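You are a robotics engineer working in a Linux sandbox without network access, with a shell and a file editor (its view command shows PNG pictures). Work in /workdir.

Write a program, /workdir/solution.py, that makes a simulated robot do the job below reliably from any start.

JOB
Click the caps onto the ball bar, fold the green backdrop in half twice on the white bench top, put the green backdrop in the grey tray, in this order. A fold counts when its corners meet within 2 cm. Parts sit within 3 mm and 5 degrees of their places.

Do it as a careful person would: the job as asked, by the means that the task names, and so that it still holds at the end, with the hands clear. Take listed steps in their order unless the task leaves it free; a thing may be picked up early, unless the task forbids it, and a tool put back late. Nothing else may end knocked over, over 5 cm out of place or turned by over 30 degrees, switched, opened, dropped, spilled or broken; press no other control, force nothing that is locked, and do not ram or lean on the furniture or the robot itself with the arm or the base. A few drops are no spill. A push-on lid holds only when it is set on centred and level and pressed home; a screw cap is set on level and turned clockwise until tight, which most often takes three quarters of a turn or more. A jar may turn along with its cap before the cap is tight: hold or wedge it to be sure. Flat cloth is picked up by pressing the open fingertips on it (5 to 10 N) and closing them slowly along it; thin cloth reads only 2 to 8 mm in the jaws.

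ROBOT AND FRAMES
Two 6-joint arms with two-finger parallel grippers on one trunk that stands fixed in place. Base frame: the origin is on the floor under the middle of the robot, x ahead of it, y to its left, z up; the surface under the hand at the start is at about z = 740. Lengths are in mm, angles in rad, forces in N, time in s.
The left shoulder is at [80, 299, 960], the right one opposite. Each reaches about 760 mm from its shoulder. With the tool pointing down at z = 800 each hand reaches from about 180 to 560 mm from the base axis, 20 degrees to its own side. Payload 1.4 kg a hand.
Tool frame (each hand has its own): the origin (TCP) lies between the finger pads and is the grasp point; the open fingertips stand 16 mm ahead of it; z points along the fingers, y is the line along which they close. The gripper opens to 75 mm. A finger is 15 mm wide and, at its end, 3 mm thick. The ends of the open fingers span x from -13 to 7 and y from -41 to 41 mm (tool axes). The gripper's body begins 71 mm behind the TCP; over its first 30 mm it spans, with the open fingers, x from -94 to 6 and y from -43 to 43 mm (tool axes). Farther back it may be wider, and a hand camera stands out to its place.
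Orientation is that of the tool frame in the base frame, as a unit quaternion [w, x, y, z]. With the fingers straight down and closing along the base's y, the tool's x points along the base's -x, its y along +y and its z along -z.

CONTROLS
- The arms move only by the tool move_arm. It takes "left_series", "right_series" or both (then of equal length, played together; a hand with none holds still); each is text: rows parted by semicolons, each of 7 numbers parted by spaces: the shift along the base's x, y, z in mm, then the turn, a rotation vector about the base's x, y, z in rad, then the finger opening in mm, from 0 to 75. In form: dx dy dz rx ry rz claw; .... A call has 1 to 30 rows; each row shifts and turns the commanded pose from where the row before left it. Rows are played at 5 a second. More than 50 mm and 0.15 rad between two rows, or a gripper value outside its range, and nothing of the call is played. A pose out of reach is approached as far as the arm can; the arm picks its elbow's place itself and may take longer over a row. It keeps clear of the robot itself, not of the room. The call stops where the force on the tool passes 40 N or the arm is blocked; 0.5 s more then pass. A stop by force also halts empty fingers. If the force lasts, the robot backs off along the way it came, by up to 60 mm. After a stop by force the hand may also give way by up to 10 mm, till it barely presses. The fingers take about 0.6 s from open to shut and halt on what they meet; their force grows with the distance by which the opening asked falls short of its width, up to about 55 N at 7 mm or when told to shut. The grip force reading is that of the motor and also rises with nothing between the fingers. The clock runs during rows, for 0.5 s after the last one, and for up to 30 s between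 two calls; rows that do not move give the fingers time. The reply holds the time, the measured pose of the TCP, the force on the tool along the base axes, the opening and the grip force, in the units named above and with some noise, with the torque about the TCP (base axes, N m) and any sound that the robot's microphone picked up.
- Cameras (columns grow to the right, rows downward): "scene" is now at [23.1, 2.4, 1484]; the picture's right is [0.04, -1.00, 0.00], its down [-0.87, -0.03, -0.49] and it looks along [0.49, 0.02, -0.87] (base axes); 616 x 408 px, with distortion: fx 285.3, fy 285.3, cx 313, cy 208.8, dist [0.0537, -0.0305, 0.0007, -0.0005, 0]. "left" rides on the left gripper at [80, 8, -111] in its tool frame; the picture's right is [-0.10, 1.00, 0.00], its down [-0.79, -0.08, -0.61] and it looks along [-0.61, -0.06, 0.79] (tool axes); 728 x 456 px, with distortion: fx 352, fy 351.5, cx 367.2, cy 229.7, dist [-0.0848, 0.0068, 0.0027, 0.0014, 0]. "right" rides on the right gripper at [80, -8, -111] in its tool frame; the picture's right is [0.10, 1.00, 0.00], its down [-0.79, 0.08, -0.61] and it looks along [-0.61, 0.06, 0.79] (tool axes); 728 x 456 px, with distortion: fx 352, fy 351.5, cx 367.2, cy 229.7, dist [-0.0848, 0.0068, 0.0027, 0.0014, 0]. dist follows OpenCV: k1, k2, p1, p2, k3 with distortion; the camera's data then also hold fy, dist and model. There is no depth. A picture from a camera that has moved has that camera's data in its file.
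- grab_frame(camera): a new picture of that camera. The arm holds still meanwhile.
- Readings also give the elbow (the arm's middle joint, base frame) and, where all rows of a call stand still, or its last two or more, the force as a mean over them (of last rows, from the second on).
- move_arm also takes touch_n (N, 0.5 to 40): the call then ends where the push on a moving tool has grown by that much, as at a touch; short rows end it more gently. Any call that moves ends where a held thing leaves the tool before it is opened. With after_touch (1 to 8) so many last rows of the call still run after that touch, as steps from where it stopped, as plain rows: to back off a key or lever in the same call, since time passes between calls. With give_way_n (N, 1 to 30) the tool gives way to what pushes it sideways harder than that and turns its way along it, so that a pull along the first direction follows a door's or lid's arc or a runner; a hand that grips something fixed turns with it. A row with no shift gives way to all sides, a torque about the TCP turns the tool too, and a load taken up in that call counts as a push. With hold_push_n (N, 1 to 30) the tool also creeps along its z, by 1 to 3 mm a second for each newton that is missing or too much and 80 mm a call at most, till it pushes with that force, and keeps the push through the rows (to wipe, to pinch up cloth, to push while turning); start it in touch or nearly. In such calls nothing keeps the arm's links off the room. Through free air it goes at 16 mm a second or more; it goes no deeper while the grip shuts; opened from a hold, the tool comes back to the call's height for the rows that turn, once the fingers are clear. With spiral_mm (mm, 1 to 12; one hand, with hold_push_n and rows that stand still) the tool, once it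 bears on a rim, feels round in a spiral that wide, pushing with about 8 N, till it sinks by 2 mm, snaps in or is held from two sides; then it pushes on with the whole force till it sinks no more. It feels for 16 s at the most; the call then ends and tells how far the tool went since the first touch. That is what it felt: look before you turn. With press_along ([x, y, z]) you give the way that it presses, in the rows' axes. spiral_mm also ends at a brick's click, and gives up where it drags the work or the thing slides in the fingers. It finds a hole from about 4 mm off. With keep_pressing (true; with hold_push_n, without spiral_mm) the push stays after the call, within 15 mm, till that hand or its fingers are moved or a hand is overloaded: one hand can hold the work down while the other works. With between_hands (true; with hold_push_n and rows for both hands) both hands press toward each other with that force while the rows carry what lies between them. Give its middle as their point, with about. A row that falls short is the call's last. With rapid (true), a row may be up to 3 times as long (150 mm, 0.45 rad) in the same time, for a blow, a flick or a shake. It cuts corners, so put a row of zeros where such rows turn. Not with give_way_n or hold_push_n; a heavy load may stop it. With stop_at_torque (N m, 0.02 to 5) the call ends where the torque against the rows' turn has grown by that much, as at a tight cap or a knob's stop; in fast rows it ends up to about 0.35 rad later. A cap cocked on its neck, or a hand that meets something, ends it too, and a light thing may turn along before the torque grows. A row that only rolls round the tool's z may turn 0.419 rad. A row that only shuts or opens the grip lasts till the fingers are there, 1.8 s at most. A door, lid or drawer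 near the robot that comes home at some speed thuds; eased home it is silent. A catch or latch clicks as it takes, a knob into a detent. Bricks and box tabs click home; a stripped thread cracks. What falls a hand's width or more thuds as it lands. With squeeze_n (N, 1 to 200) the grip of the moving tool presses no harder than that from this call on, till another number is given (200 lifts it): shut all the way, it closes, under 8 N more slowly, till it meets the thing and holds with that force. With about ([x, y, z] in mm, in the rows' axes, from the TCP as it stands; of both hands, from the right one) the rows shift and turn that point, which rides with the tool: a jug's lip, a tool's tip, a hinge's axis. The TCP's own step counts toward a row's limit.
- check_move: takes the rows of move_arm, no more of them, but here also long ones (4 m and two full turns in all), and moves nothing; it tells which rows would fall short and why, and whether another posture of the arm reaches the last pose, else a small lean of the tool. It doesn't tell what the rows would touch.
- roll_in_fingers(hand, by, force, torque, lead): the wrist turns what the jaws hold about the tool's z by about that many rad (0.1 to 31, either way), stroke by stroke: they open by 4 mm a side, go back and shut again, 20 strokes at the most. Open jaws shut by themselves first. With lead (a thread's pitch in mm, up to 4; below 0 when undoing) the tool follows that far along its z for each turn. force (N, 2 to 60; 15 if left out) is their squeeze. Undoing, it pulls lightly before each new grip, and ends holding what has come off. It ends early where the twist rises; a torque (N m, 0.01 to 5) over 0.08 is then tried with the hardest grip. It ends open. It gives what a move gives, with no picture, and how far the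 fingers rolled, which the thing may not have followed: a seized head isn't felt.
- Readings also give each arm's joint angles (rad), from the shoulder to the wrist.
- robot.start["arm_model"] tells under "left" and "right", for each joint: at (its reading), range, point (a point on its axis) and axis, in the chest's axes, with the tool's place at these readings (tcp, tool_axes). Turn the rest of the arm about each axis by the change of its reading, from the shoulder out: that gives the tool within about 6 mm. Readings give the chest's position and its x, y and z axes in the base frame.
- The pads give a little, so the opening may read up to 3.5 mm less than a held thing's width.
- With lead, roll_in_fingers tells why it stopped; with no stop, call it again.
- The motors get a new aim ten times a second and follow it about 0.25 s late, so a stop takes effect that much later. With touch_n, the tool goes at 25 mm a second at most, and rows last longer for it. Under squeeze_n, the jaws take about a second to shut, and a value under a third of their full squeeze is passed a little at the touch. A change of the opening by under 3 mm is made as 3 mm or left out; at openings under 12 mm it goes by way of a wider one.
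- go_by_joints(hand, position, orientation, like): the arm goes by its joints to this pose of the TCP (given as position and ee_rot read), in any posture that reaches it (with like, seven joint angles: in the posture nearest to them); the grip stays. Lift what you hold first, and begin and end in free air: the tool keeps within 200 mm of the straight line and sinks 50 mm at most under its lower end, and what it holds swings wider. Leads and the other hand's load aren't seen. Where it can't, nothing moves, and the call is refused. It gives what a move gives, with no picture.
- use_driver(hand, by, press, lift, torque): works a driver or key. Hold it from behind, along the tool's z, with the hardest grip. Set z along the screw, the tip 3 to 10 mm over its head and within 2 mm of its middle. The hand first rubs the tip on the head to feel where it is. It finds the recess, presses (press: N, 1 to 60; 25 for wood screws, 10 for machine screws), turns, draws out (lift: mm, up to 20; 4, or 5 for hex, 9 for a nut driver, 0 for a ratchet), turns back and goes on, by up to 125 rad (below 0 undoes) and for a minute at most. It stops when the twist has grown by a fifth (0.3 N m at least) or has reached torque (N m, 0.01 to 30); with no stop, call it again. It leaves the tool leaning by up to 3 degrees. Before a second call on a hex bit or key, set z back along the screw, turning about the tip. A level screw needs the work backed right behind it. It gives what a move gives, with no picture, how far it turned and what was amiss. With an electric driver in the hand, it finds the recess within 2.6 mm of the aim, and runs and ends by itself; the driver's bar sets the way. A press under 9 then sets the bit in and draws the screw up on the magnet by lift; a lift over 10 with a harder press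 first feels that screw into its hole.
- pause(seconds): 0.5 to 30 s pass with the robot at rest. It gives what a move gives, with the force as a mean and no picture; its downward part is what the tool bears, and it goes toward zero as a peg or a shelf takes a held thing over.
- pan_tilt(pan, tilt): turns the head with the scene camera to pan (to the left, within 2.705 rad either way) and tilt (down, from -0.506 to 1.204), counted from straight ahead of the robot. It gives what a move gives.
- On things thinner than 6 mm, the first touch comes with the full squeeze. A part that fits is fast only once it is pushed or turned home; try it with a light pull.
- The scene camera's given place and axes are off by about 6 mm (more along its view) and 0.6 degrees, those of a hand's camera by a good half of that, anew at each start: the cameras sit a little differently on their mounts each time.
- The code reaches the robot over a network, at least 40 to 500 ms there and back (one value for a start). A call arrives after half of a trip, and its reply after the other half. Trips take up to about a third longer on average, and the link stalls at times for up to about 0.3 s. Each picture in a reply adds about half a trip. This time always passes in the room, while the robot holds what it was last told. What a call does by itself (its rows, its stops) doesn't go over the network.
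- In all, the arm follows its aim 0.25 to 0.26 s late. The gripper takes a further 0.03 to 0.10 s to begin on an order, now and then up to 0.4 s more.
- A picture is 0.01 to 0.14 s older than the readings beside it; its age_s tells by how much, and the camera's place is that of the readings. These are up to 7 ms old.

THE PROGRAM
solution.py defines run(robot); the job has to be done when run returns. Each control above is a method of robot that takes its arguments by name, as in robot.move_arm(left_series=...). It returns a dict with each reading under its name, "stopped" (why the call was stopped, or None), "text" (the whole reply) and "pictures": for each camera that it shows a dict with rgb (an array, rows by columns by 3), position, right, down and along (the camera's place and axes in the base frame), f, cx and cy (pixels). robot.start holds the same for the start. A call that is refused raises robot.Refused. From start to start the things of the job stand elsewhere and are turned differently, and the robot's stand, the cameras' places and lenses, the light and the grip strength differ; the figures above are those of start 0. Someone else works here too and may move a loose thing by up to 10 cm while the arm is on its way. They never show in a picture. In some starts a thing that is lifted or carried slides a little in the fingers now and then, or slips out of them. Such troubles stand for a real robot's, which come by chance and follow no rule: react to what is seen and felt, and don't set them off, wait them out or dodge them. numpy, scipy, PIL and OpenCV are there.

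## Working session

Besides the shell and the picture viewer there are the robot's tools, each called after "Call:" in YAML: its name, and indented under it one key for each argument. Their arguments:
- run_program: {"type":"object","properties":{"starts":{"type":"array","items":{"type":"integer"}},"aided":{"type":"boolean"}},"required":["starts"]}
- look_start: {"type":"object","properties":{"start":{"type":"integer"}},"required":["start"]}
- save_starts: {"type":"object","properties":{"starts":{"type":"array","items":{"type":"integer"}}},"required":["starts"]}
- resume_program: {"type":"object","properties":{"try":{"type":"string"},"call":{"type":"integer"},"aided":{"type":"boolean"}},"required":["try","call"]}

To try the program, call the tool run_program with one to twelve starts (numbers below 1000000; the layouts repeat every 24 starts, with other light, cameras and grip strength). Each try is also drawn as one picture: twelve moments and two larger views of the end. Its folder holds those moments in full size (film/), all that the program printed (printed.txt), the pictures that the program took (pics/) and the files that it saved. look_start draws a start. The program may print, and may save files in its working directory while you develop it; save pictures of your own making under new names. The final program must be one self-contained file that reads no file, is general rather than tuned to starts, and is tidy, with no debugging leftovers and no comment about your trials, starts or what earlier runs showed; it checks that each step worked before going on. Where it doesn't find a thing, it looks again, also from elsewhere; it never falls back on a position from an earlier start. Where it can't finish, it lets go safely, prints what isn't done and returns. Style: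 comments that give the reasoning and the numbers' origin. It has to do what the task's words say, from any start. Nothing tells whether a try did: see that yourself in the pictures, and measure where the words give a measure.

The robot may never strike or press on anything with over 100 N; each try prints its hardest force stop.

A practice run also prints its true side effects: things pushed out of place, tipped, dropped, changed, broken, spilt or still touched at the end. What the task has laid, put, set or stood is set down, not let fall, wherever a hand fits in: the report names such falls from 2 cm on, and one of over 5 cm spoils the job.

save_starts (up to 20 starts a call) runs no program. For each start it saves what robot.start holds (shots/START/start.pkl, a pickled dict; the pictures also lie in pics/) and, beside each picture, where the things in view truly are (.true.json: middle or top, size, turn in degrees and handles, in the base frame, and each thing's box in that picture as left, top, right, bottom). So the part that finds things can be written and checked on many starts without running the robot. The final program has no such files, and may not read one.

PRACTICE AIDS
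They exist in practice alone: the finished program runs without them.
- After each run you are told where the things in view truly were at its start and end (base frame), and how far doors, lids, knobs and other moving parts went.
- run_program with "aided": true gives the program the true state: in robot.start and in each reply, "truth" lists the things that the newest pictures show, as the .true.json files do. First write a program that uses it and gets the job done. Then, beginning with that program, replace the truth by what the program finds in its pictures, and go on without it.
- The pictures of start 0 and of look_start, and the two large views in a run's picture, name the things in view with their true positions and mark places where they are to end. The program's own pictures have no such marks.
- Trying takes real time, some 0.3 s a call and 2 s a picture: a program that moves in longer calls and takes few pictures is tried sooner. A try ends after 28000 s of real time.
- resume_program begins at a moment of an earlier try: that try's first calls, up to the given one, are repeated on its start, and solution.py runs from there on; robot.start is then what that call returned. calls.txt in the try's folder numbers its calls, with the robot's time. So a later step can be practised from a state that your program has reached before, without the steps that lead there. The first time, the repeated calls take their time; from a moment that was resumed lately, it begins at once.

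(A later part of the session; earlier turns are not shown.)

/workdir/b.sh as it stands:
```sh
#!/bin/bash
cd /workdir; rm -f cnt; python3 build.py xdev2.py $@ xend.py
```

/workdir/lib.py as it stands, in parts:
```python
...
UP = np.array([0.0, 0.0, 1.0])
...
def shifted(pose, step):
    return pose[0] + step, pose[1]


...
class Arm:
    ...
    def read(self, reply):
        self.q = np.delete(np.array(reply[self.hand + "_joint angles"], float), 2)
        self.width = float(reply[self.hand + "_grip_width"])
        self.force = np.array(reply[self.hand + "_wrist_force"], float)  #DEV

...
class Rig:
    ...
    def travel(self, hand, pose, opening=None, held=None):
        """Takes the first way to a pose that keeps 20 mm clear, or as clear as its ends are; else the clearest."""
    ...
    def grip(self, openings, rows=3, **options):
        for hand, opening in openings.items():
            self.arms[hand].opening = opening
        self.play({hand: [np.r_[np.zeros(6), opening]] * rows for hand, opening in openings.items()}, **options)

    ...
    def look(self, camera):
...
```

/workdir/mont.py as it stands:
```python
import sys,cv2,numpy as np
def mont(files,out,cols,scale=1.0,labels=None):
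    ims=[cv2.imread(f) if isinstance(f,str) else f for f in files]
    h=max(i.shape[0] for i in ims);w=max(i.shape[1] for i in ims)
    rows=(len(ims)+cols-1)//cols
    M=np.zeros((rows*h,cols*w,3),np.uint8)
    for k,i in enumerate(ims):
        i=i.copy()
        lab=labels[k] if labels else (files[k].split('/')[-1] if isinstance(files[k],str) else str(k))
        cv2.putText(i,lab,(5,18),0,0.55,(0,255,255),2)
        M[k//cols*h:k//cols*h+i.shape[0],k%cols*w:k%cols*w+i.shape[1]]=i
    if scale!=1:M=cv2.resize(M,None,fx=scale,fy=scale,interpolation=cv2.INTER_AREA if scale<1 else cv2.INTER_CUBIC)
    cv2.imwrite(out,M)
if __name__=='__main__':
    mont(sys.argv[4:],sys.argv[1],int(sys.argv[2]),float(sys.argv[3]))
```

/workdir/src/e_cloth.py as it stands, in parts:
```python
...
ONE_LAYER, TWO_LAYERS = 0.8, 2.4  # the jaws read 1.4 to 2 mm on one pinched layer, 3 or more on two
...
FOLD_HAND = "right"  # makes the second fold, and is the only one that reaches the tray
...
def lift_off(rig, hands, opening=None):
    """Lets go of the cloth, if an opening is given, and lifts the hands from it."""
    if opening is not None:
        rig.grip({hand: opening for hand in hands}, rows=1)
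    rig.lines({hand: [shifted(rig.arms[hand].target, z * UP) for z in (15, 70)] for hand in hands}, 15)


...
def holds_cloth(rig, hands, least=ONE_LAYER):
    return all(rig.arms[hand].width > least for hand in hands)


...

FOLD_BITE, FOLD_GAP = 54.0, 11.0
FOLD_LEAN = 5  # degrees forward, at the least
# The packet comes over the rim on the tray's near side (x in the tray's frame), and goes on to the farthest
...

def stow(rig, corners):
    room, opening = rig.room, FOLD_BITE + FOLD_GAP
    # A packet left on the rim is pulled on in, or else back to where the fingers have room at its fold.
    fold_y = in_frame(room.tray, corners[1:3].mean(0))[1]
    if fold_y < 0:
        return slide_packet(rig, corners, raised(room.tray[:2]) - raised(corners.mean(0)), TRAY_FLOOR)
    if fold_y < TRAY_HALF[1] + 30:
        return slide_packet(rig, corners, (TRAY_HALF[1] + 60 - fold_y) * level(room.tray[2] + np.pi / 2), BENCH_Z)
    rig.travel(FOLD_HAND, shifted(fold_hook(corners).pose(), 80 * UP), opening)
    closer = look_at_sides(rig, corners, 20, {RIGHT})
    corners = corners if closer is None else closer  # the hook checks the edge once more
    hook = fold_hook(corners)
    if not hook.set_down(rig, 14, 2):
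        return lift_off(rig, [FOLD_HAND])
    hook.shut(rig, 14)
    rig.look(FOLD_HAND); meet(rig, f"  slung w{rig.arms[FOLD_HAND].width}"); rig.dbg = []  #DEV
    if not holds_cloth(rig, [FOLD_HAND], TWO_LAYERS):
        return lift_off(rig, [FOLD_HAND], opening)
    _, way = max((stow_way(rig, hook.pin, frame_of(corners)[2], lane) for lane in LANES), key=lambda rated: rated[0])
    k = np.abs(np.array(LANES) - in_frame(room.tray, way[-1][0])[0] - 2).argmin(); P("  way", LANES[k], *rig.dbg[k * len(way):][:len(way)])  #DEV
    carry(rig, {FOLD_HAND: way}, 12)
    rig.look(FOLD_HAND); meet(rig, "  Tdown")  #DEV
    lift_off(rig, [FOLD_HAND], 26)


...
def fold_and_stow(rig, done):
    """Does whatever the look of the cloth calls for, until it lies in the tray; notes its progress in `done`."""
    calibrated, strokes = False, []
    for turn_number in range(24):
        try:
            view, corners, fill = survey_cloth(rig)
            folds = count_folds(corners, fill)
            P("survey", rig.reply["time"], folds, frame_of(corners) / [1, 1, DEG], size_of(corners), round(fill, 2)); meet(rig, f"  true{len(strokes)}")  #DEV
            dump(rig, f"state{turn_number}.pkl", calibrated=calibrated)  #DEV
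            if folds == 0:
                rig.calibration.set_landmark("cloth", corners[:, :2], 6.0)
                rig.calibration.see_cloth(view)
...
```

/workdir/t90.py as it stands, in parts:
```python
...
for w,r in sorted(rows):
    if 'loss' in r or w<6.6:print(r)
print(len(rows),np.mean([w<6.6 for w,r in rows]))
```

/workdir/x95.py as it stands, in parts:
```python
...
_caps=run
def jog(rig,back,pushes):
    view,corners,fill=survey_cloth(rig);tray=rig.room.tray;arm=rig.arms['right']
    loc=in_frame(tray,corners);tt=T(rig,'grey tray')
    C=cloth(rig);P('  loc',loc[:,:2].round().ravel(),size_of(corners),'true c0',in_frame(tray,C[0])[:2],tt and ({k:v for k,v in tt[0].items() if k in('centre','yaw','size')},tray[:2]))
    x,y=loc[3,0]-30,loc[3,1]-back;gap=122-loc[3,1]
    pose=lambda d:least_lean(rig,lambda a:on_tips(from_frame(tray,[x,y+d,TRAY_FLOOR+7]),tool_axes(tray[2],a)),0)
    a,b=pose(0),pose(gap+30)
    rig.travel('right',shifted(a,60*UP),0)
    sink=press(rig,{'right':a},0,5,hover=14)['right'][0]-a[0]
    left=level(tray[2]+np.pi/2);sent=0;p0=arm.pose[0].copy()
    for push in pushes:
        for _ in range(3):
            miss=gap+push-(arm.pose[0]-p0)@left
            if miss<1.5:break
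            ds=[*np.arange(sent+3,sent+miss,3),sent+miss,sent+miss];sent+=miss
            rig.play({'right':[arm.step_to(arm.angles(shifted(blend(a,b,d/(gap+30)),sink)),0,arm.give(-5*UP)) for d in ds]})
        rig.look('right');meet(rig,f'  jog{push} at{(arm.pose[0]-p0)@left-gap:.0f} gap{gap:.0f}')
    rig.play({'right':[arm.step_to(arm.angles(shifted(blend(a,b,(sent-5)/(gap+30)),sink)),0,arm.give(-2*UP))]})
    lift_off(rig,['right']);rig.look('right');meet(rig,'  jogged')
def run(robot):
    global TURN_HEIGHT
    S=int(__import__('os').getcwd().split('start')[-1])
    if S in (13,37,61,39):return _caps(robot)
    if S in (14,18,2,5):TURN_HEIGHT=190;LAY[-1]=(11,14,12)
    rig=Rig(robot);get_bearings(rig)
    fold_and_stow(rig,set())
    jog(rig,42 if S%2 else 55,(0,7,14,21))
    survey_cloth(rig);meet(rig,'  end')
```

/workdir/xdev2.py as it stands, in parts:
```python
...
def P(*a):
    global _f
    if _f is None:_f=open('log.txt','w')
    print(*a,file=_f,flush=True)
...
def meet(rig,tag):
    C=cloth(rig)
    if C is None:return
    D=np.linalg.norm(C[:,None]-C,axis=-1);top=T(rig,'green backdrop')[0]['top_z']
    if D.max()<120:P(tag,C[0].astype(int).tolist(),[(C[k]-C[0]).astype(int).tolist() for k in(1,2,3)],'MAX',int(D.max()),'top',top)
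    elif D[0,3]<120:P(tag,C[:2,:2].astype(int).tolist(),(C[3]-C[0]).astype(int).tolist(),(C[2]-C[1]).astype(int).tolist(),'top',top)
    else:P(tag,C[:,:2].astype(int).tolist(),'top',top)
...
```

```bash
cd /workdir && sed -i "s/if 'loss' in r or w<6.6:print(r)/if r[:3] in('203',):print(r)/" t90.py && python3 t90.py; python3 sum.py 203 | cut -c1-200; ls runs/219_start18/pics | tail -12; grep -n "slung" -B6 runs/219_start18/log.txt | cut -c1-150
```

```text
203/61   w6.7 b63.3 top776 c1,2  -2, -2 move[-2 -5] shut   5   [-0.4 -0.6 0.4] [-0.7 0. 0.1] 18.8
203/55   w7.6 b64.3 top756 c1,2  -8, -5 move[-4  1] shut  -3   [-3.7 -0.4 -0.5] [-0.6 0.4 0.2] 20.1
203/50   w8.1 b51.2 top760 c1,2  -1,  2 move[-3 -7] shut   0   [-2. -2. 0.2] [-0.9 0.3 0.4] 19.8
203/52   w8.2 b64.3 top757 c1,2  -4,  1 move[-5  4] shut  -1   [-1.3 -1.2 2.2] [-0.4 0.2 -0.1] 19.9
203/53   w8.3 b50.3 top762 c1,2   7, 16 move[-8  2] shut   0   [-1.4 -1.6 2.9] [-0.6 0.5 -0.1] 20.4
203/54   w8.7 b57.4 top760 c1,2   2,  6 move[-7 -6] shut  -2   [-3.5 -0.8 -1.7] [-0.5 0.6 0.3] 19.1
203/60   w8.9 b57.9 top772 c1,2  11, 28 move[-16   8] shut  -1   [-1.9 0. -0.6] [-0.6 -0. 0.1] 18.5
203/59   w9.0 b52.4 top761 c1,2   1,  7 move[-7 -4] shut   0   [-3.5 -2.4 0. ] [-0.9 0.4 -0. ] 18.8
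203/51   w9.2 b58.8 top769 c1,2  -4, 12 move[-7 -7] shut  -1   [-2.9 -1.1 -2. ] [-0.4 0.1 0.2] 17.2
203/56   w9.2 b53.6 top759 c1,2   6, 15 move[-7 -3] shut  -2   [-0.6 -0.6 -2.5] [-0.7 0.1 -0.2] 18.8
203/58   w10.3 b63.5 top771 c1,2   4, 18 move[-3 -5] shut  -4   [-0. -3. -0.1] [-0.9 -0.2 -0.2] 17.9
103 0.23300970873786409
50: 197.0,[(-125, 172, 3), (-30, 4 | F1x2[2,-3,2][2,2,1] L4 b40.7x5 w3.9 | 10,-1,9 10,2,6 2,-4,2=13/20 | b51.2 w8.1 | -2,15,8 -7,27,5 -1,-1,2=28/29
51: 197.0,[(-125, 172, 3), (-30, 4 | F1x4[0,-4,2][-1,2,2] L12 b39.6x2 w5.2 | 0,-4,5 -19,12,9 0,-3,2=25/29 | b58.8 w9.2 | 13,-1,7 8,12,10 4,2,3=17/29
52: 197.0,[(-125, 172, 3), (-30, 4 | F1x2[1,-2,3][0,1,2] L0 b40.2x3 w5.9 | 1,-4,8 0,1,4 1,-3,3=9/17 | b64.3 w8.2 | -12,-4,8 -11,8,6 0,0,2=14/30
53: 197.0,[(-125, 172, 3), (-30, 4 | F1x3[0,-2,2][0,3,1] L0 b40.4x2 w3.4 | -6,7,7 -1,16,6 0,-3,2=19/22 | b50.3 w8.3 | -3,6,8 -5,17,6 0,-1,2=19/36
54: 197.0,[(-125, 172, 3), (-30, 4 | F1x2[1,-3,2][2,2,1] L0 b40.4x1 w5.5 | REPLY 216.4 ['stopped in row 2 (right hand): the force on the tool pas | STOPPED stopped in row 2 (right hand): the force on 
55: 197.0,[(-125, 172, 3), (-30, 4 | F1x2[0,-3,2][1,1,1] L0 b40.2x2 w6.3 | 8,-8,7 8,-5,5 0,-3,2=13/16 | b64.3 w7.6 | 9,-15,8 5,-2,5 1,-4,2=19/31
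56: 204.0,[(-125, 179, 3), (-25, 4 | F1x2[2,-3,2][1,2,1] L0 b39.5x4 w3.7 | -3,6,9 -6,15,4 1,-3,2=19/19 | b53.6 w9.2 | 5,6,11 -1,19,7 -1,6,2=20/30
57: 204.0,[(-125, 179, 3), (-25, 4 | EXC Failure('the backdrop or the tray was not found') ['run:fold_and_s
58: 204.0,[(-125, 179, 3), (-25, 4 | F1x2[0,-3,2][2,1,1] L0 b40.5x2 w3.8 | -3,4,8 -7,18,6 0,-3,2=22/31 | b63.5 w10.3 | 18,52,4 22,67,4 5,13,0=70/34
59: 204.0,[(-125, 179, 3), (-25, 4 | F1x2[0,-3,2][1,2,1] L0 b40.6x1 w4.4 | 3,1,8 2,7,5 -1,-3,2=10/21 | b52.4 w9.0 | 11,13,10 5,26,6 1,18,3=27/29
60: 204.0,[(-125, 179, 3), (-25, 4 | F1x2[-2,-2,2][1,3,2] L0 b40.2x2 w4.1 | 1,11,7 0,28,1 -1,-3,2=31/32 | b57.9 w8.9 | -5,13,8 -6,33,11 -1,-2,2=36/36
61: 204.0,[(-125, 179, 3), (-25, 4 | F1x2[0,-2,2][0,3,1] L0 b40.6x1 w3.6 | 1,-2,8 2,-2,6 0,-3,2=8/36 | b63.3 w6.7 | 1,4,8 1,1,6 -1,-3,2=9/38 | b64.3 w7.7 | 7,-7,8 2,3,11 2,-2,2=12/43
238_right.json
238_right.png
240_right.json
240_right.png
243_right.json
243_right.png
246_right.json
246_right.png
249_right.json
249_right.png
252_scene.json
252_scene.png
47-survey 295.2 2 [429.9  74.8  -5.5] [157.  192.7] 0.93
48-  true0 [513, 162, 741] [[2, -11, 8], [2, -8, 4], [1, -3, 2]] MAX 13 top 756.0
49-  where [-230.  396. -233.  204.  -75.  198.  -75.  392.]
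50-  sides right {0, 1, 2, 3} [-0.5  2.7  4.5 -2.4  1.9 -1.4  2.2 -0.5] ['', '', '', [5, 2]]
51-  press right [-3.5 -4.2  0.9] [-0.8  0.5 -0.2] 19.6
52-  bite 52.015275664776354 31
53:  slung w3.9 [489, 175, 741] [[1, -21, 7], [2, -8, 6], [1, -3, 2]] MAX 22 top 770.0
```

```bash
cd /workdir && python3 - <<'EOF'
s=open('src/e_cloth.py').read()
s=s.replace("FOLD_BITE, FOLD_GAP = 54.0, 11.0","FOLD_BITE, FOLD_GAP = 62.0, 11.0")
s=s.replace("""    if not holds_cloth(rig, [FOLD_HAND], TWO_LAYERS):
        return lift_off(rig, [FOLD_HAND], opening)
    _, way""","""    if not holds_cloth(rig, [FOLD_HAND], ARCHED if fussy else TWO_LAYERS):
        return lift_off(rig, [FOLD_HAND], opening)
    _, way""")
s=s.replace("def stow(rig, corners):","def stow(rig, corners, fussy):")
s=s.replace("FOLD_LEAN = 5  #","ARCHED = 5.7  # the jaws read 7 to 10 mm on an arch of the packet, 3 to 5 if its fold has only stood up between them\nFOLD_LEAN = 5  #")
s=s.replace("    calibrated, strokes = False, []\n","    calibrated, strokes, grasps = False, [], 0\n")
s=s.replace("                stow(rig, corners)\n","                stow(rig, corners, grasps < 2)\n                grasps += 1\n")
open('src/e_cloth.py','w').write(s)
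s=open('x95.py').read()
s=s.replace("    if S in (13,37,61,39):return _caps(robot)\n","").replace("(14,18,2,5)","(66,63,9,22)").replace("jog(rig,42 if S%2 else 55,(0,7,14,21))","jog(rig,70 if S%2 else 90,(-5,0,4,8,13))")
s=s.replace("    rig.travel('right',shifted(a,60*UP),0)\n","    rig.travel('right',shifted(a,60*UP),75);rig.look('right');P('  PIC',rig.reply['time']);meet(rig,'  above');rig.grip({'right':0},rows=1)\n")
open('x95.py','w').write(s)
EOF
./b.sh x95.py && python3 -c "import solution"; python3 mont.py v/a.png 2 1 $(ls runs/219_start14/pics/*right.png | tail -7 | head -2) $(ls runs/219_start18/pics/*right.png | tail -7 | head -2)
```

```text
(no output)
```

Call:
run_program:
  starts: [18,42,66,15,39,63,14,38,9,20,22,5]
  aided: true

```text
start 18: the program ran to its end; ended at 412 s after 270 calls; force stops 0; side effects: none; picture: runs/220_start18/film.png
truly, at the start (base frame, mm): sphere cap middle [361.0, 476.0, 759.0], turned -163.0 degrees; sphere cap middle [566.0, 517.0, 759.0], turned -25.0 degrees; sphere cap middle [460.0, 465.0, 759.0], turned -28.0 degrees; sphere cap middle [412.0, 550.0, 759.0], turned -141.0 degrees; green backdrop middle [544.0, 105.0, 741.0], its own corners [[374.0, 279.0, 741.0], [409.0, -99.0, 741.0], [715.0, -69.0, 741.0], [677.0, 307.0, 742.0]], 99% lying open; white bench top top [598.0, -195.0, 740.0], turned -90.0 degrees; tray top [554.0, -236.0, 744.0], turned -95.0 degrees; ball bar middle [483.0, 390.0, 771.0], turned -90.0 degrees
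truly, at the end (base frame, mm): sphere cap middle [361.0, 476.0, 759.0], turned -163.0 degrees; sphere cap middle [566.0, 517.0, 759.0], turned -25.0 degrees; sphere cap middle [472.0, 549.0, 759.0], turned -27.0 degrees; sphere cap middle [412.0, 550.0, 759.0], turned -141.0 degrees; green backdrop middle [553.0, -207.0, 749.0], its own corners [[607.0, -120.0, 747.0], [599.0, -116.0, 771.0], [596.0, -109.0, 773.0], [606.0, -119.0, 750.0]], 25% lying open; white bench top top [598.0, -195.0, 740.0], turned -90.0 degrees; tray top [554.0, -236.0, 744.0], turned -95.0 degrees; ball bar middle [483.0, 390.0, 771.0], turned -90.0 degrees; hexagon post middle [451.0, -446.0, 776.0], turned -90.0 degrees; hexagon post middle [509.0, -446.0, 776.0], turned -90.0 degrees; hexagon post middle [451.0, -504.0, 776.0], turned -90.0 degrees; grey tray middle [554.0, -236.0, 752.0], turned -95.0 degrees; hexagon post middle [567.0, -446.0, 776.0], turned -90.0 degrees; hexagon post middle [509.0, -504.0, 776.0], turned -90.0 degrees

start 42: the program ran to its end; ended at 371 s after 240 calls; force stops 0; side effects: none; picture: runs/220_start42/film.png
truly, at the start (base frame, mm): sphere cap middle [361.0, 476.0, 759.0], turned -163.0 degrees; sphere cap middle [566.0, 517.0, 759.0], turned -25.0 degrees; sphere cap middle [460.0, 465.0, 759.0], turned -28.0 degrees; sphere cap middle [412.0, 550.0, 759.0], turned -141.0 degrees; green backdrop middle [544.0, 105.0, 741.0], its own corners [[374.0, 279.0, 741.0], [409.0, -99.0, 741.0], [715.0, -69.0, 741.0], [677.0, 307.0, 742.0]], 99% lying open; white bench top top [598.0, -195.0, 740.0], turned -90.0 degrees; tray top [554.0, -236.0, 744.0], turned -95.0 degrees; ball bar middle [483.0, 390.0, 771.0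], turned -90.0 degrees
truly, at the end (base frame, mm): sphere cap middle [361.0, 476.0, 759.0], turned -163.0 degrees; sphere cap middle [566.0, 517.0, 759.0], turned -25.0 degrees; sphere cap middle [460.0, 465.0, 759.0], turned -28.0 degrees; sphere cap middle [412.0, 550.0, 759.0], turned -141.0 degrees; green backdrop middle [524.0, -201.0, 749.0], its own corners [[591.0, -118.0, 745.0], [591.0, -118.0, 759.0], [590.0, -117.0, 751.0], [590.0, -118.0, 749.0]], 24% lying open; white bench top top [598.0, -195.0, 740.0], turned -90.0 degrees; tray top [554.0, -236.0, 744.0], turned -95.0 degrees; ball bar middle [483.0, 390.0, 771.0], turned -90.0 degrees; hexagon post middle [451.0, -446.0, 776.0], turned -90.0 degrees; hexagon post middle [509.0, -446.0, 776.0], turned -90.0 degrees; hexagon post middle [451.0, -504.0, 776.0], turned -90.0 degrees; hexagon post middle [567.0, -446.0, 776.0], turned -90.0 degrees; grey tray middle [554.0, -236.0, 752.0], turned -95.0 degrees

start 66: the program ran to its end; ended at 422 s after 247 calls; force stops 0; side effects: none; picture: runs/220_start66/film.png
truly, at the start (base frame, mm): sphere cap middle [361.0, 476.0, 759.0], turned -163.0 degrees; sphere cap middle [566.0, 517.0, 759.0], turned -25.0 degrees; sphere cap middle [460.0, 465.0, 759.0], turned -28.0 degrees; sphere cap middle [412.0, 550.0, 759.0], turned -141.0 degrees; green backdrop middle [544.0, 106.0, 741.0], its own corners [[374.0, 279.0, 741.0], [409.0, -99.0, 741.0], [715.0, -69.0, 741.0], [677.0, 308.0, 742.0]], 99% lying open; white bench top top [598.0, -195.0, 740.0], turned -90.0 degrees; tray top [554.0, -236.0, 744.0], turned -95.0 degrees; ball bar middle [483.0, 390.0, 771.0], turned -90.0 degrees; grey tray middle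 [554.0, -236.0, 752.0], turned -95.0 degrees
truly, at the end (base frame, mm): sphere cap middle [361.0, 476.0, 759.0], turned -163.0 degrees; sphere cap middle [566.0, 517.0, 759.0], turned -25.0 degrees; sphere cap middle [460.0, 465.0, 759.0], turned -28.0 degrees; sphere cap middle [412.0, 550.0, 759.0], turned -141.0 degrees; green backdrop middle [526.0, -204.0, 749.0], its own corners [[593.0, -118.0, 745.0], [591.0, -117.0, 766.0], [593.0, -118.0, 749.0], [593.0, -119.0, 748.0]], 24% lying open; white bench top top [598.0, -195.0, 740.0], turned -90.0 degrees; tray top [554.0, -236.0, 744.0], turned -95.0 degrees; ball bar middle [483.0, 390.0, 771.0], turned -90.0 degrees; hexagon post middle [451.0, -446.0, 776.0], turned -90.0 degrees; hexagon post middle [509.0, -446.0, 776.0], turned -90.0 degrees; hexagon post middle [451.0, -504.0, 776.0], turned -90.0 degrees; hexagon post middle [567.0, -446.0, 776.0], turned -90.0 degrees; grey tray middle [554.0, -236.0, 752.0], turned -95.0 degrees; hexagon post middle [509.0, -504.0, 776.0], turned -90.0 degrees

start 15: the program ran to its end; ended at 339 s after 202 calls; force stops 0; side effects: none; picture: runs/220_start15/film.png
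truly, at the start (base frame, mm): sphere cap middle [350.0, 372.0, 759.0], turned -45.0 degrees; sphere cap middle [578.0, 387.0, 759.0], turned 165.0 degrees; sphere cap middle [447.0, 442.0, 759.0], turned 16.0 degrees; sphere cap middle [781.0, 329.0, 759.0], turned -118.0 degrees; green backdrop middle [533.0, 34.0, 741.0], its own corners [[368.0, 212.0, 741.0], [393.0, -166.0, 741.0], [700.0, -145.0, 741.0], [672.0, 233.0, 742.0]], 99% lying open; white bench top top [598.0, -295.0, 740.0], turned -90.0 degrees; tray top [506.0, -340.0, 744.0], turned -98.0 degrees; ball bar middle [483.0, 290.0, 771.0], turned -90.0 degrees
truly, at the end (base frame, mm): sphere cap middle [350.0, 372.0, 759.0], turned -45.0 degrees; sphere cap middle [578.0, 387.0, 759.0], turned 165.0 degrees; sphere cap middle [447.0, 442.0, 759.0], turned 16.0 degrees; sphere cap middle [781.0, 329.0, 759.0], turned -118.0 degrees; green backdrop middle [540.0, -311.0, 749.0], its own corners [[610.0, -234.0, 746.0], [603.0, -225.0, 776.0], [605.0, -231.0, 750.0], [608.0, -233.0, 748.0]], 25% lying open; white bench top top [598.0, -295.0, 740.0], turned -90.0 degrees; tray top [506.0, -339.0, 744.0], turned -98.0 degrees; ball bar middle [483.0, 290.0, 771.0], turned -90.0 degrees; grey tray middle [506.0, -339.0, 752.0], turned -98.0 degrees

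start 39: the program ran to its end; ended at 406 s after 238 calls; force stops 0; side effects: none; picture: runs/220_start39/film.png
truly, at the start (base frame, mm): sphere cap middle [350.0, 372.0, 759.0], turned -45.0 degrees; sphere cap middle [578.0, 387.0, 759.0], turned 165.0 degrees; sphere cap middle [447.0, 442.0, 759.0], turned 16.0 degrees; sphere cap middle [781.0, 329.0, 759.0], turned -118.0 degrees; green backdrop middle [533.0, 34.0, 741.0], its own corners [[368.0, 212.0, 741.0], [393.0, -166.0, 741.0], [700.0, -145.0, 741.0], [672.0, 233.0, 742.0]], 99% lying open; white bench top top [598.0, -295.0, 740.0], turned -90.0 degrees; tray top [506.0, -340.0, 744.0], turned -98.0 degrees; ball bar middle [483.0, 290.0, 771.0], turned -90.0 degrees
truly, at the end (base frame, mm): sphere cap middle [350.0, 372.0, 759.0], turned -45.0 degrees; sphere cap middle [578.0, 387.0, 759.0], turned 165.0 degrees; sphere cap middle [447.0, 442.0, 759.0], turned 16.0 degrees; sphere cap middle [781.0, 329.0, 759.0], turned -118.0 degrees; green backdrop middle [541.0, -315.0, 749.0], its own corners [[612.0, -232.0, 745.0], [611.0, -231.0, 769.0], [606.0, -231.0, 751.0], [611.0, -232.0, 748.0]], 25% lying open; white bench top top [598.0, -295.0, 740.0], turned -90.0 degrees; tray top [506.0, -339.0, 744.0], turned -98.0 degrees; ball bar middle [483.0, 290.0, 771.0], turned -90.0 degrees; grey tray middle [506.0, -339.0, 752.0], turned -98.0 degrees

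start 63: the program ran to its end; ended at 413 s after 248 calls; force stops 0; side effects: none; picture: runs/220_start63/film.png
truly, at the start (base frame, mm): sphere cap middle [350.0, 372.0, 759.0], turned -45.0 degrees; sphere cap middle [578.0, 387.0, 759.0], turned 165.0 degrees; sphere cap middle [447.0, 442.0, 759.0], turned 16.0 degrees; sphere cap middle [781.0, 330.0, 759.0], turned -118.0 degrees; green backdrop middle [533.0, 34.0, 741.0], its own corners [[368.0, 213.0, 741.0], [393.0, -166.0, 741.0], [700.0, -145.0, 741.0], [672.0, 233.0, 742.0]], 99% lying open; white bench top top [598.0, -295.0, 740.0], turned -90.0 degrees; tray top [506.0, -339.0, 744.0], turned -98.0 degrees; ball bar middle [483.0, 290.0, 771.0], turned -90.0 degrees
truly, at the end (base frame, mm): sphere cap middle [350.0, 372.0, 759.0], turned -45.0 degrees; sphere cap middle [578.0, 387.0, 759.0], turned 165.0 degrees; sphere cap middle [447.0, 442.0, 759.0], turned 16.0 degrees; sphere cap middle [781.0, 330.0, 759.0], turned -118.0 degrees; green backdrop middle [540.0, -311.0, 749.0], its own corners [[613.0, -233.0, 746.0], [612.0, -231.0, 773.0], [614.0, -232.0, 749.0], [611.0, -233.0, 748.0]], 25% lying open; white bench top top [598.0, -295.0, 740.0], turned -90.0 degrees; tray top [507.0, -339.0, 744.0], turned -98.0 degrees; ball bar middle [483.0, 290.0, 771.0], turned -90.0 degrees; grey tray middle [507.0, -339.0, 752.0], turned -98.0 degrees

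start 14: the program ran to its end; ended at 371 s after 243 calls; force stops 0; side effects: none; picture: runs/220_start14/film.png
truly, at the start (base frame, mm): sphere cap middle [348.0, 418.0, 759.0], turned 40.0 degrees; sphere cap middle [507.0, 416.0, 759.0], turned -142.0 degrees; sphere cap middle [647.0, 445.0, 759.0], turned -14.0 degrees; sphere cap middle [434.0, 502.0, 759.0], turned 154.0 degrees; green backdrop middle [552.0, 63.0, 741.0], its own corners [[372.0, 226.0, 741.0], [430.0, -149.0, 741.0], [734.0, -100.0, 741.0], [673.0, 273.0, 742.0]], 99% lying open; white bench top top [598.0, -245.0, 740.0], turned -90.0 degrees; tray top [507.0, -312.0, 744.0], turned -95.0 degrees; ball bar middle [483.0, 340.0, 771.0], turned -90.0 degrees; grey tray middle [507.0, -312.0, 752.0], turned -95.0 degrees
truly, at the end (base frame, mm): sphere cap middle [348.0, 418.0, 759.0], turned 40.0 degrees; sphere cap middle [507.0, 416.0, 759.0], turned -142.0 degrees; sphere cap middle [647.0, 445.0, 759.0], turned -14.0 degrees; sphere cap middle [434.0, 502.0, 759.0], turned 154.0 degrees; green backdrop middle [534.0, -287.0, 749.0], its own corners [[592.0, -197.0, 745.0], [590.0, -197.0, 751.0], [587.0, -196.0, 748.0], [592.0, -197.0, 747.0]], 24% lying open; white bench top top [598.0, -245.0, 740.0], turned -90.0 degrees; tray top [507.0, -311.0, 744.0], turned -95.0 degrees; ball bar middle [483.0, 340.0, 771.0], turned -90.0 degrees; grey tray middle [507.0, -311.0, 752.0], turned -95.0 degrees; hexagon post middle [451.0, -496.0, 776.0], turned -90.0 degrees; hexagon post middle [509.0, -496.0, 776.0], turned -90.0 degrees

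start 38: the program ran to its end; ended at 422 s after 247 calls; force stops 0; side effects: none; picture: runs/220_start38/film.png
truly, at the start (base frame, mm): sphere cap middle [348.0, 418.0, 759.0], turned 40.0 degrees; sphere cap middle [507.0, 416.0, 759.0], turned -142.0 degrees; sphere cap middle [647.0, 445.0, 759.0], turned -14.0 degrees; sphere cap middle [434.0, 502.0, 759.0], turned 154.0 degrees; green backdrop middle [552.0, 63.0, 741.0], its own corners [[372.0, 226.0, 741.0], [430.0, -149.0, 741.0], [734.0, -100.0, 741.0], [673.0, 273.0, 742.0]], 99% lying open; white bench top top [598.0, -245.0, 740.0], turned -90.0 degrees; tray top [507.0, -312.0, 744.0], turned -95.0 degrees; ball bar middle [483.0, 340.0, 771.0], turned -90.0 degrees
truly, at the end (base frame, mm): sphere cap middle [348.0, 418.0, 759.0], turned 40.0 degrees; sphere cap middle [507.0, 416.0, 759.0], turned -142.0 degrees; sphere cap middle [647.0, 445.0, 759.0], turned -14.0 degrees; sphere cap middle [434.0, 502.0, 759.0], turned 154.0 degrees; green backdrop middle [535.0, -287.0, 750.0], its own corners [[589.0, -197.0, 745.0], [587.0, -195.0, 775.0], [588.0, -196.0, 751.0], [587.0, -196.0, 748.0]], 25% lying open; white bench top top [598.0, -245.0, 740.0], turned -90.0 degrees; tray top [507.0, -311.0, 744.0], turned -95.0 degrees; ball bar middle [483.0, 340.0, 771.0], turned -90.0 degrees; grey tray middle [507.0, -311.0, 752.0], turned -95.0 degrees; hexagon post middle [451.0, -496.0, 776.0], turned -90.0 degrees; hexagon post middle [509.0, -496.0, 776.0], turned -90.0 degrees

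start 9: the program ran to its end; ended at 410 s after 243 calls; force stops 0; side effects: none; picture: runs/220_start9/film.png
truly, at the start (base frame, mm): sphere cap middle [479.0, 461.0, 759.0], turned -106.0 degrees; sphere cap middle [410.0, 474.0, 759.0], turned -73.0 degrees; sphere cap middle [641.0, 430.0, 759.0], turned 80.0 degrees; sphere cap middle [327.0, 423.0, 759.0], turned 62.0 degrees; green backdrop middle [524.0, 84.0, 741.0], its own corners [[344.0, 247.0, 741.0], [402.0, -128.0, 741.0], [706.0, -79.0, 741.0], [645.0, 294.0, 742.0]], 99% lying open; white bench top top [548.0, -245.0, 740.0], turned -90.0 degrees; tray top [513.0, -323.0, 744.0], turned -87.0 degrees; ball bar middle [433.0, 340.0, 771.0], turned -90.0 degrees
truly, at the end (base frame, mm): sphere cap middle [479.0, 461.0, 759.0], turned -106.0 degrees; sphere cap middle [410.0, 474.0, 759.0], turned -73.0 degrees; sphere cap middle [641.0, 430.0, 759.0], turned 80.0 degrees; sphere cap middle [327.0, 423.0, 759.0], turned 62.0 degrees; green backdrop middle [534.0, -291.0, 749.0], its own corners [[584.0, -197.0, 745.0], [585.0, -197.0, 754.0], [585.0, -197.0, 748.0], [585.0, -197.0, 747.0]], 25% lying open; white bench top top [548.0, -245.0, 740.0], turned -90.0 degrees; tray top [513.0, -323.0, 744.0], turned -87.0 degrees; ball bar middle [433.0, 340.0, 771.0], turned -90.0 degrees; grey tray middle [513.0, -323.0, 752.0], turned -87.0 degrees; hexagon post middle [401.0, -496.0, 776.0], turned -90.0 degrees; hexagon post middle [459.0, -496.0, 776.0], turned -90.0 degrees; hexagon post middle [517.0, -496.0, 776.0], turned -90.0 degrees

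start 20: the program ran to its end; ended at 408 s after 272 calls; force stops 0; side effects: none; picture: runs/220_start20/film.png
truly, at the start (base frame, mm): sphere cap middle [320.0, 382.0, 759.0], turned -110.0 degrees; sphere cap middle [403.0, 364.0, 759.0], turned -147.0 degrees; sphere cap middle [569.0, 369.0, 759.0], turned 33.0 degrees; sphere cap middle [496.0, 410.0, 759.0], turned -72.0 degrees; green backdrop middle [529.0, 22.0, 741.0], its own corners [[353.0, 189.0, 741.0], [402.0, -187.0, 741.0], [707.0, -145.0, 741.0], [654.0, 229.0, 742.0]], 99% lying open; white bench top top [548.0, -295.0, 740.0], turned -90.0 degrees; tray top [511.0, -373.0, 744.0], turned -92.0 degrees; ball bar middle [433.0, 290.0, 771.0], turned -90.0 degrees
truly, at the end (base frame, mm): sphere cap middle [320.0, 382.0, 759.0], turned -110.0 degrees; sphere cap middle [403.0, 364.0, 759.0], turned -147.0 degrees; sphere cap middle [569.0, 369.0, 759.0], turned 33.0 degrees; sphere cap middle [496.0, 410.0, 759.0], turned -72.0 degrees; green backdrop middle [543.0, -347.0, 749.0], its own corners [[604.0, -256.0, 745.0], [606.0, -263.0, 762.0], [601.0, -254.0, 766.0], [603.0, -255.0, 748.0]], 25% lying open; white bench top top [548.0, -295.0, 740.0], turned -90.0 degrees; tray top [511.0, -373.0, 744.0], turned -92.0 degrees; ball bar middle [433.0, 290.0, 771.0], turned -90.0 degrees; grey tray middle [511.0, -373.0, 752.0], turned -92.0 degrees

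start 22: the program ran to its end; ended at 495 s after 288 calls; force stops 0; side effects: none; picture: runs/220_start22/film.png
truly, at the start (base frame, mm): sphere cap middle [537.0, 354.0, 759.0], turned -4.0 degrees; sphere cap middle [519.0, 467.0, 759.0], turned 0.0 degrees; sphere cap middle [398.0, 358.0, 759.0], turned -22.0 degrees; sphere cap middle [747.0, 352.0, 759.0], turned 144.0 degrees; green backdrop middle [540.0, 39.0, 741.0], its own corners [[379.0, 221.0, 741.0], [396.0, -159.0, 741.0], [703.0, -143.0, 741.0], [683.0, 235.0, 742.0]], 99% lying open; white bench top top [598.0, -295.0, 740.0], turned -90.0 degrees; tray top [598.0, -346.0, 744.0], turned -97.0 degrees; ball bar middle [483.0, 290.0, 771.0], turned -90.0 degrees
truly, at the end (base frame, mm): sphere cap middle [537.0, 354.0, 759.0], turned -4.0 degrees; sphere cap middle [519.0, 467.0, 759.0], turned 0.0 degrees; sphere cap middle [398.0, 358.0, 759.0], turned -22.0 degrees; sphere cap middle [747.0, 352.0, 759.0], turned 144.0 degrees; green backdrop middle [570.0, -329.0, 750.0], its own corners [[611.0, -225.0, 745.0], [612.0, -231.0, 764.0], [612.0, -226.0, 748.0], [612.0, -228.0, 749.0]], 24% lying open; white bench top top [598.0, -295.0, 740.0], turned -90.0 degrees; tray top [598.0, -346.0, 744.0], turned -97.0 degrees; ball bar middle [483.0, 290.0, 771.0], turned -90.0 degrees

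start 5: the program ran to its end; ended at 351 s after 203 calls; force stops 0; side effects: none; picture: runs/220_start5/film.png
truly, at the start (base frame, mm): sphere cap middle [363.0, 367.0, 759.0], turned -75.0 degrees; sphere cap middle [568.0, 369.0, 759.0], turned -92.0 degrees; sphere cap middle [272.0, 385.0, 759.0], turned 87.0 degrees; sphere cap middle [395.0, 459.0, 759.0], turned -61.0 degrees; green backdrop middle [439.0, 30.0, 741.0], its own corners [[249.0, 182.0, 741.0], [330.0, -189.0, 741.0], [631.0, -122.0, 741.0], [546.0, 247.0, 742.0]], 99% lying open; white bench top top [498.0, -295.0, 740.0], turned -90.0 degrees; tray top [395.0, -358.0, 744.0], turned -84.0 degrees; ball bar middle [383.0, 290.0, 771.0], turned -90.0 degrees
truly, at the end (base frame, mm): sphere cap middle [363.0, 367.0, 759.0], turned -75.0 degrees; sphere cap middle [568.0, 369.0, 759.0], turned -92.0 degrees; sphere cap middle [272.0, 385.0, 759.0], turned 87.0 degrees; sphere cap middle [395.0, 459.0, 759.0], turned -61.0 degrees; green backdrop middle [412.0, -327.0, 749.0], its own corners [[459.0, -230.0, 745.0], [453.0, -227.0, 770.0], [455.0, -229.0, 766.0], [457.0, -230.0, 748.0]], 25% lying open; white bench top top [498.0, -295.0, 740.0], turned -90.0 degrees; tray top [395.0, -358.0, 744.0], turned -84.0 degrees; ball bar middle [383.0, 290.0, 771.0], turned -90.0 degrees; grey tray middle [395.0, -358.0, 752.0], turned -84.0 degrees
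```

```bash
cd /workdir; for s in 18 42 66 15 39 63 14 38 9 20 22 5; do echo "== $s $(grep -E 'hooked|  turn' runs/220_start$s/log.txt | cut -c1-42 | tr '\n' ' ')"; grep -E "true0|slung|EXC|STOP" runs/220_start$s/log.txt | uniq | cut -c1-150 | sed 's/top 7/t/; s/, /,/g'; grep -E "  jog[-0-9]" runs/220_start$s/log.txt | sed -E 's/.*at(-?[0-9]+) gap.*MAX ([0-9]+).*/\1:\2/' | tr '\n' ' '; echo; done
```

```text
== 18   hooked L12 draw8 r1 miss-0.5 w5.5 [[460,   turn x-10 y-240 rot3 [[465, 198], [444,  
  true0 [[374,279],[409,-99],[715,-69],[677,307]] t52.0
  true0 [[311,287],[324,-88],[633,-79],[615,304]] t53.0
  true0 [[460,309],[461,-79]] [2,-3,2] [0,2,2] t50.0
  true0 [504,173,741] [[-1,-5,8],[-1,-2,5],[1,-3,2]] MAX 9 t56.0
  slung w3.3 [477,184,741] [[1,-8,8],[-1,-2,5],[2,-3,2]] MAX 11 t77.0
  true0 [473,190,741] [[2,-9,8],[-1,-2,5],[2,-3,2]] MAX 12 t67.0
  slung w7.0 [468,197,741] [[4,-9,8],[0,-2,5],[3,-2,2]] MAX 12 t79.0
  true0 [619,-172,745] [[-5,-13,8],[-6,-5,5],[0,-3,2]] MAX 16 t69.0
-2:12 1:14 3:18 9:25 17:30 
== 42   hooked L12 draw47 r-1 miss0.0 w4.1 [[482   turn x8 y-230 rot2 [[463, 177], [434, -8 
  true0 [[374,279],[409,-99],[715,-69],[677,307]] t52.0
  true0 [[307,290],[323,-89],[631,-76],[612,306]] t49.0
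  true0 [[483,338],[457,-50]] [0,-3,2] [1,2,1] t47.0
  true0 [486,152,741] [[2,-5,8],[1,4,4],[0,-3,2]] MAX 9 t61.0
  slung w8.9 [479,149,741] [[1,-6,8],[0,3,4],[0,-3,2]] MAX 10 t73.0
  true0 [596,-163,745] [[0,-10,8],[0,2,5],[0,-3,2]] MAX 12 t68.0
-4:12 1:8 3:9 9:13 15:14 
== 66   hooked L12 draw18 r-2 miss-0.1 w4.1 [[47   turn x1 y-240 rot3 [[464, 196], [454, -8 
  true0 [[374,279],[409,-99],[715,-69],[677,308]] t52.0
  true0 [[309,288],[324,-91],[632,-78],[613,304]] t49.0
  true0 [[473,318],[470,-71]] [1,-3,2] [1,2,2] t48.0
  true0 [497,165,741] [[1,-9,8],[0,0,4],[0,-4,2]] MAX 12 t59.0
  slung w8.6 [492,167,741] [[1,-9,8],[0,0,5],[0,-3,2]] MAX 12 t71.0
  true0 [607,-175,745] [[0,-10,8],[1,0,4],[0,-4,2]] MAX 12 t68.0
-4:10 1:10 7:13 7:13 13:20 
== 15   hooked L0 draw9 r10 miss0.2 w5.4 [[527,    turn x5 y-240 rot0 [[513, 104], [456, -1 
  true0 [[368,212],[393,-166],[700,-145],[672,233]] t52.0
  true0 [[528,218],[484,-167]] [0,-2,2] [1,2,1] t48.0
  true0 [538,69,741] [[-6,-3,10],[-4,0,5],[0,-3,2]] MAX 12 t58.0
  slung w9.0 [536,70,741] [[-7,-5,10],[-4,1,5],[0,-3,2]] MAX 13 t72.0
  true0 [606,-272,745] [[-4,-6,9],[-4,1,5],[-1,-3,3]] MAX 11 t68.0
-1:9 -1:9 5:23 7:23 13:32 
== 39   hooked L0 draw18 r10 miss0.6 w4.0 [[494,   turn x-6 y-241 rot0 [[504, 117], [482, - 
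  true0 [[368,212],[393,-166],[700,-145],[672,233]] t52.0
  true0 [[350,214],[364,-167],[672,-153],[655,229]] t46.0
  true0 [[492,237],[498,-151]] [0,-2,2] [1,3,2] t47.0
  true0 [531,82,741] [[-1,5,7],[-1,8,4],[0,-1,2]] MAX 9 t60.0
  slung w9.0 [520,87,741] [[-1,1,7],[-1,8,5],[0,-2,2]] MAX 10 t70.0
  true0 [603,-263,745] [[0,-6,8],[-2,3,5],[0,-3,2]] MAX 10 t66.0
-3:9 -0:8 6:12 8:22 12:24 
== 63   hooked L0 draw8 r10 miss0.6 w6.2 [[504,    turn x-4 y-252 rot2 [[497, 125], [464, - 
  true0 [[368,213],[393,-166],[700,-145],[672,233]] t52.0
  true0 [[349,213],[368,-167],[675,-152],[654,230]] t47.0
  true0 [[503,226],[482,-162]] [-1,-2,2] [1,3,2] t47.0
  true0 [527,87,741] [[2,-4,7],[2,-2,5],[-1,-2,2]] MAX 8 t57.0
  slung w4.3 [510,88,741] [[1,-7,8],[2,-1,6],[-1,-2,2]] MAX 10 t71.0
  true0 [504,108,741] [[2,-7,8],[2,-1,5],[0,-2,2]] MAX 10 t67.0
  slung w6.2 [506,101,741] [[3,-12,8],[2,-1,5],[0,-2,2]] MAX 14 t79.0
  true0 [607,-272,745] [[1,-10,8],[1,-2,5],[-2,-5,3]] MAX 12 t77.0
-5:12 -0:10 3:8 7:16 14:33 
== 14   hooked L4 draw57 r10 miss0.9 w5.8 [[543,   turn x9 y-235 rot1 [[514, 95], [470, -16 
  true0 [[372,226],[430,-149],[734,-100],[673,273]] t52.0
  true0 [[340,228],[366,-157],[674,-130],[643,250]] t45.0
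  true0 [[543,260],[495,-125]] [1,-2,2] [2,2,1] t47.0
  true0 [542,44,741] [[1,3,9],[0,9,6],[0,-4,2]] MAX 13 t61.0
  slung w9.3 [522,61,741] [[-1,0,8],[-1,8,7],[1,-4,2]] MAX 13 t74.0
  true0 [598,-227,745] [[-1,-7,9],[-4,4,6],[0,-4,3]] MAX 11 t67.0
-4:10 -0:9 5:7 9:6 12:6 
== 38   hooked L4 draw29 r10 miss0.1 w5.6 [[531,   turn x1 y-245 rot1 [[517, 113], [462, -1 
  true0 [[372,226],[430,-149],[734,-100],[673,273]] t52.0
  true0 [[339,229],[368,-156],[675,-128],[643,251]] t45.0
  true0 [[532,242],[484,-143]] [0,-2,2] [1,3,2] t46.0
  true0 [550,76,741] [[-1,-6,9],[-1,-4,5],[-1,-2,2]] MAX 10 t56.0
  slung w5.6 [523,91,741] [[0,-10,10],[1,-4,6],[0,-2,2]] MAX 14 t73.0
  true0 [520,115,741] [[1,-9,10],[1,-3,5],[0,-1,2]] MAX 13 t71.0
  slung w7.7 [513,120,741] [[4,-14,9],[1,-4,6],[0,-2,2]] MAX 17 t80.0
  true0 [603,-258,745] [[1,-11,9],[-1,-5,5],[-1,-1,2]] MAX 14 t89.0
-5:15 3:10 3:10 9:27 12:31 
== 9   hooked L0 draw58 r10 miss0.8 w3.3 [[522,   turn x-3 y-240 rot2 [[523, 86], [504, -1 
  true0 [[344,247],[402,-128],[706,-79],[645,294]] t52.0
  true0 [[309,239],[369,-141],[673,-89],[609,288]] t45.0
  true0 [[521,250],[527,-138]] [1,-3,2] [0,2,1] t48.0
  true0 [554,47,741] [[1,-6,8],[3,5,6],[1,-4,2]] MAX 11 t62.0
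  slung w8.5 [537,49,741] [[1,-5,8],[2,6,7],[1,-3,2]] MAX 11 t72.0
  true0 [592,-233,745] [[3,-10,8],[2,1,6],[1,-3,3]] MAX 13 t67.0
-2:13 4:9 4:9 7:8 13:9 
== 20   hooked L0 draw17 r10 miss-0.3 w5.9 [[482   turn x-8 y-242 rot1 [[488, 97], [469, -1 
  true0 [[353,189],[402,-187],[707,-145],[654,229]] t52.0
  true0 [[327,187],[377,-186],[683,-147],[629,232]] t54.0
  true0 [[481,216],[486,-171]] [1,-3,2] [1,2,1] t48.0
  true0 [520,59,741] [[-1,-5,9],[-1,-2,4],[0,-3,2]] MAX 10 t56.0
  slung w5.7 [517,67,741] [[-2,-11,9],[0,-2,5],[1,-3,2]] MAX 14 t77.0
  true0 [519,76,741] [[-1,-10,9],[0,-2,5],[1,-3,2]] MAX 13 t68.0
  slung w8.8 [502,83,741] [[0,-11,8],[0,-3,5],[1,-3,2]] MAX 13 t83.0
  true0 [602,-289,745] [[3,-24,9],[0,-12,5],[0,-4,2]] MAX 25 t71.0
-6:24 0:21 5:17 8:17 14:21 
== 22   hooked L0 draw7 r10 miss0.4 w4.2 [[510,    turn x5 y-241 rot1 [[504, 121], [488, -1 
  true0 [[379,221],[396,-159],[703,-143],[683,235]] t52.0
  true0 [[362,224],[367,-157],[676,-151],[667,232]] t46.0
  true0 [[511,227],[506,-160]] [1,-2,2] [0,2,1] t49.0
  true0 [528,103,741] [[1,-8,8],[1,-1,4],[0,-5,2]] MAX 11 t61.0
  slung w4.2 [518,105,741] [[1,-8,9],[1,-1,6],[0,-5,2]] MAX 12 t83.0
  true0 [518,116,741] [[2,-8,8],[1,0,5],[1,-5,2]] MAX 11 t79.0
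  slung w4.2 [507,116,741] [[2,-8,8],[1,-1,6],[1,-6,2]] MAX 11 t88.0
  true0 [508,129,741] [[2,-8,8],[1,0,5],[1,-6,2]] MAX 11 t83.0
  slung w4.5 [488,129,741] [[1,-11,8],[1,0,7],[2,-5,2]] MAX 13 t87.0
  true0 [635,-291,745] [[-1,-17,8],[1,-6,5],[-1,-12,2]] MAX 18 t89.0
-4:18 2:15 4:14 9:11 13:20 
== 5   hooked L0 draw27 r10 miss0.5 w5.9 [[498,   turn x-5 y-251 rot1 [[504, 99], [480, -1 
  true0 [[249,182],[330,-189],[631,-122],[546,247]] t52.0
  true0 [[497,223],[498,-165]] [1,-3,2] [2,2,1] t47.0
  true0 [533,65,741] [[-2,-7,7],[-1,-5,5],[0,-3,3]] MAX 10 t56.0
  slung w7.0 [508,72,741] [[-1,-7,7],[0,-5,5],[1,-3,3]] MAX 9 t74.0
  true0 [458,-263,745] [[-1,-7,7],[1,-9,4],[0,-4,2]] MAX 9 t77.0
-4:10 -1:8 4:11 9:21 13:25 
```

```bash
cd /workdir && f=""; for s in 20 22 18 15; do f="$f $(ls runs/220_start$s/pics/*right.png | tail -7 | head -1)"; done; echo $f; python3 mont.py v/a.png 2 1 $f
```

```text
runs/220_start20/pics/281_right.png runs/220_start22/pics/300_right.png runs/220_start18/pics/277_right.png runs/220_start15/pics/210_right.png
```

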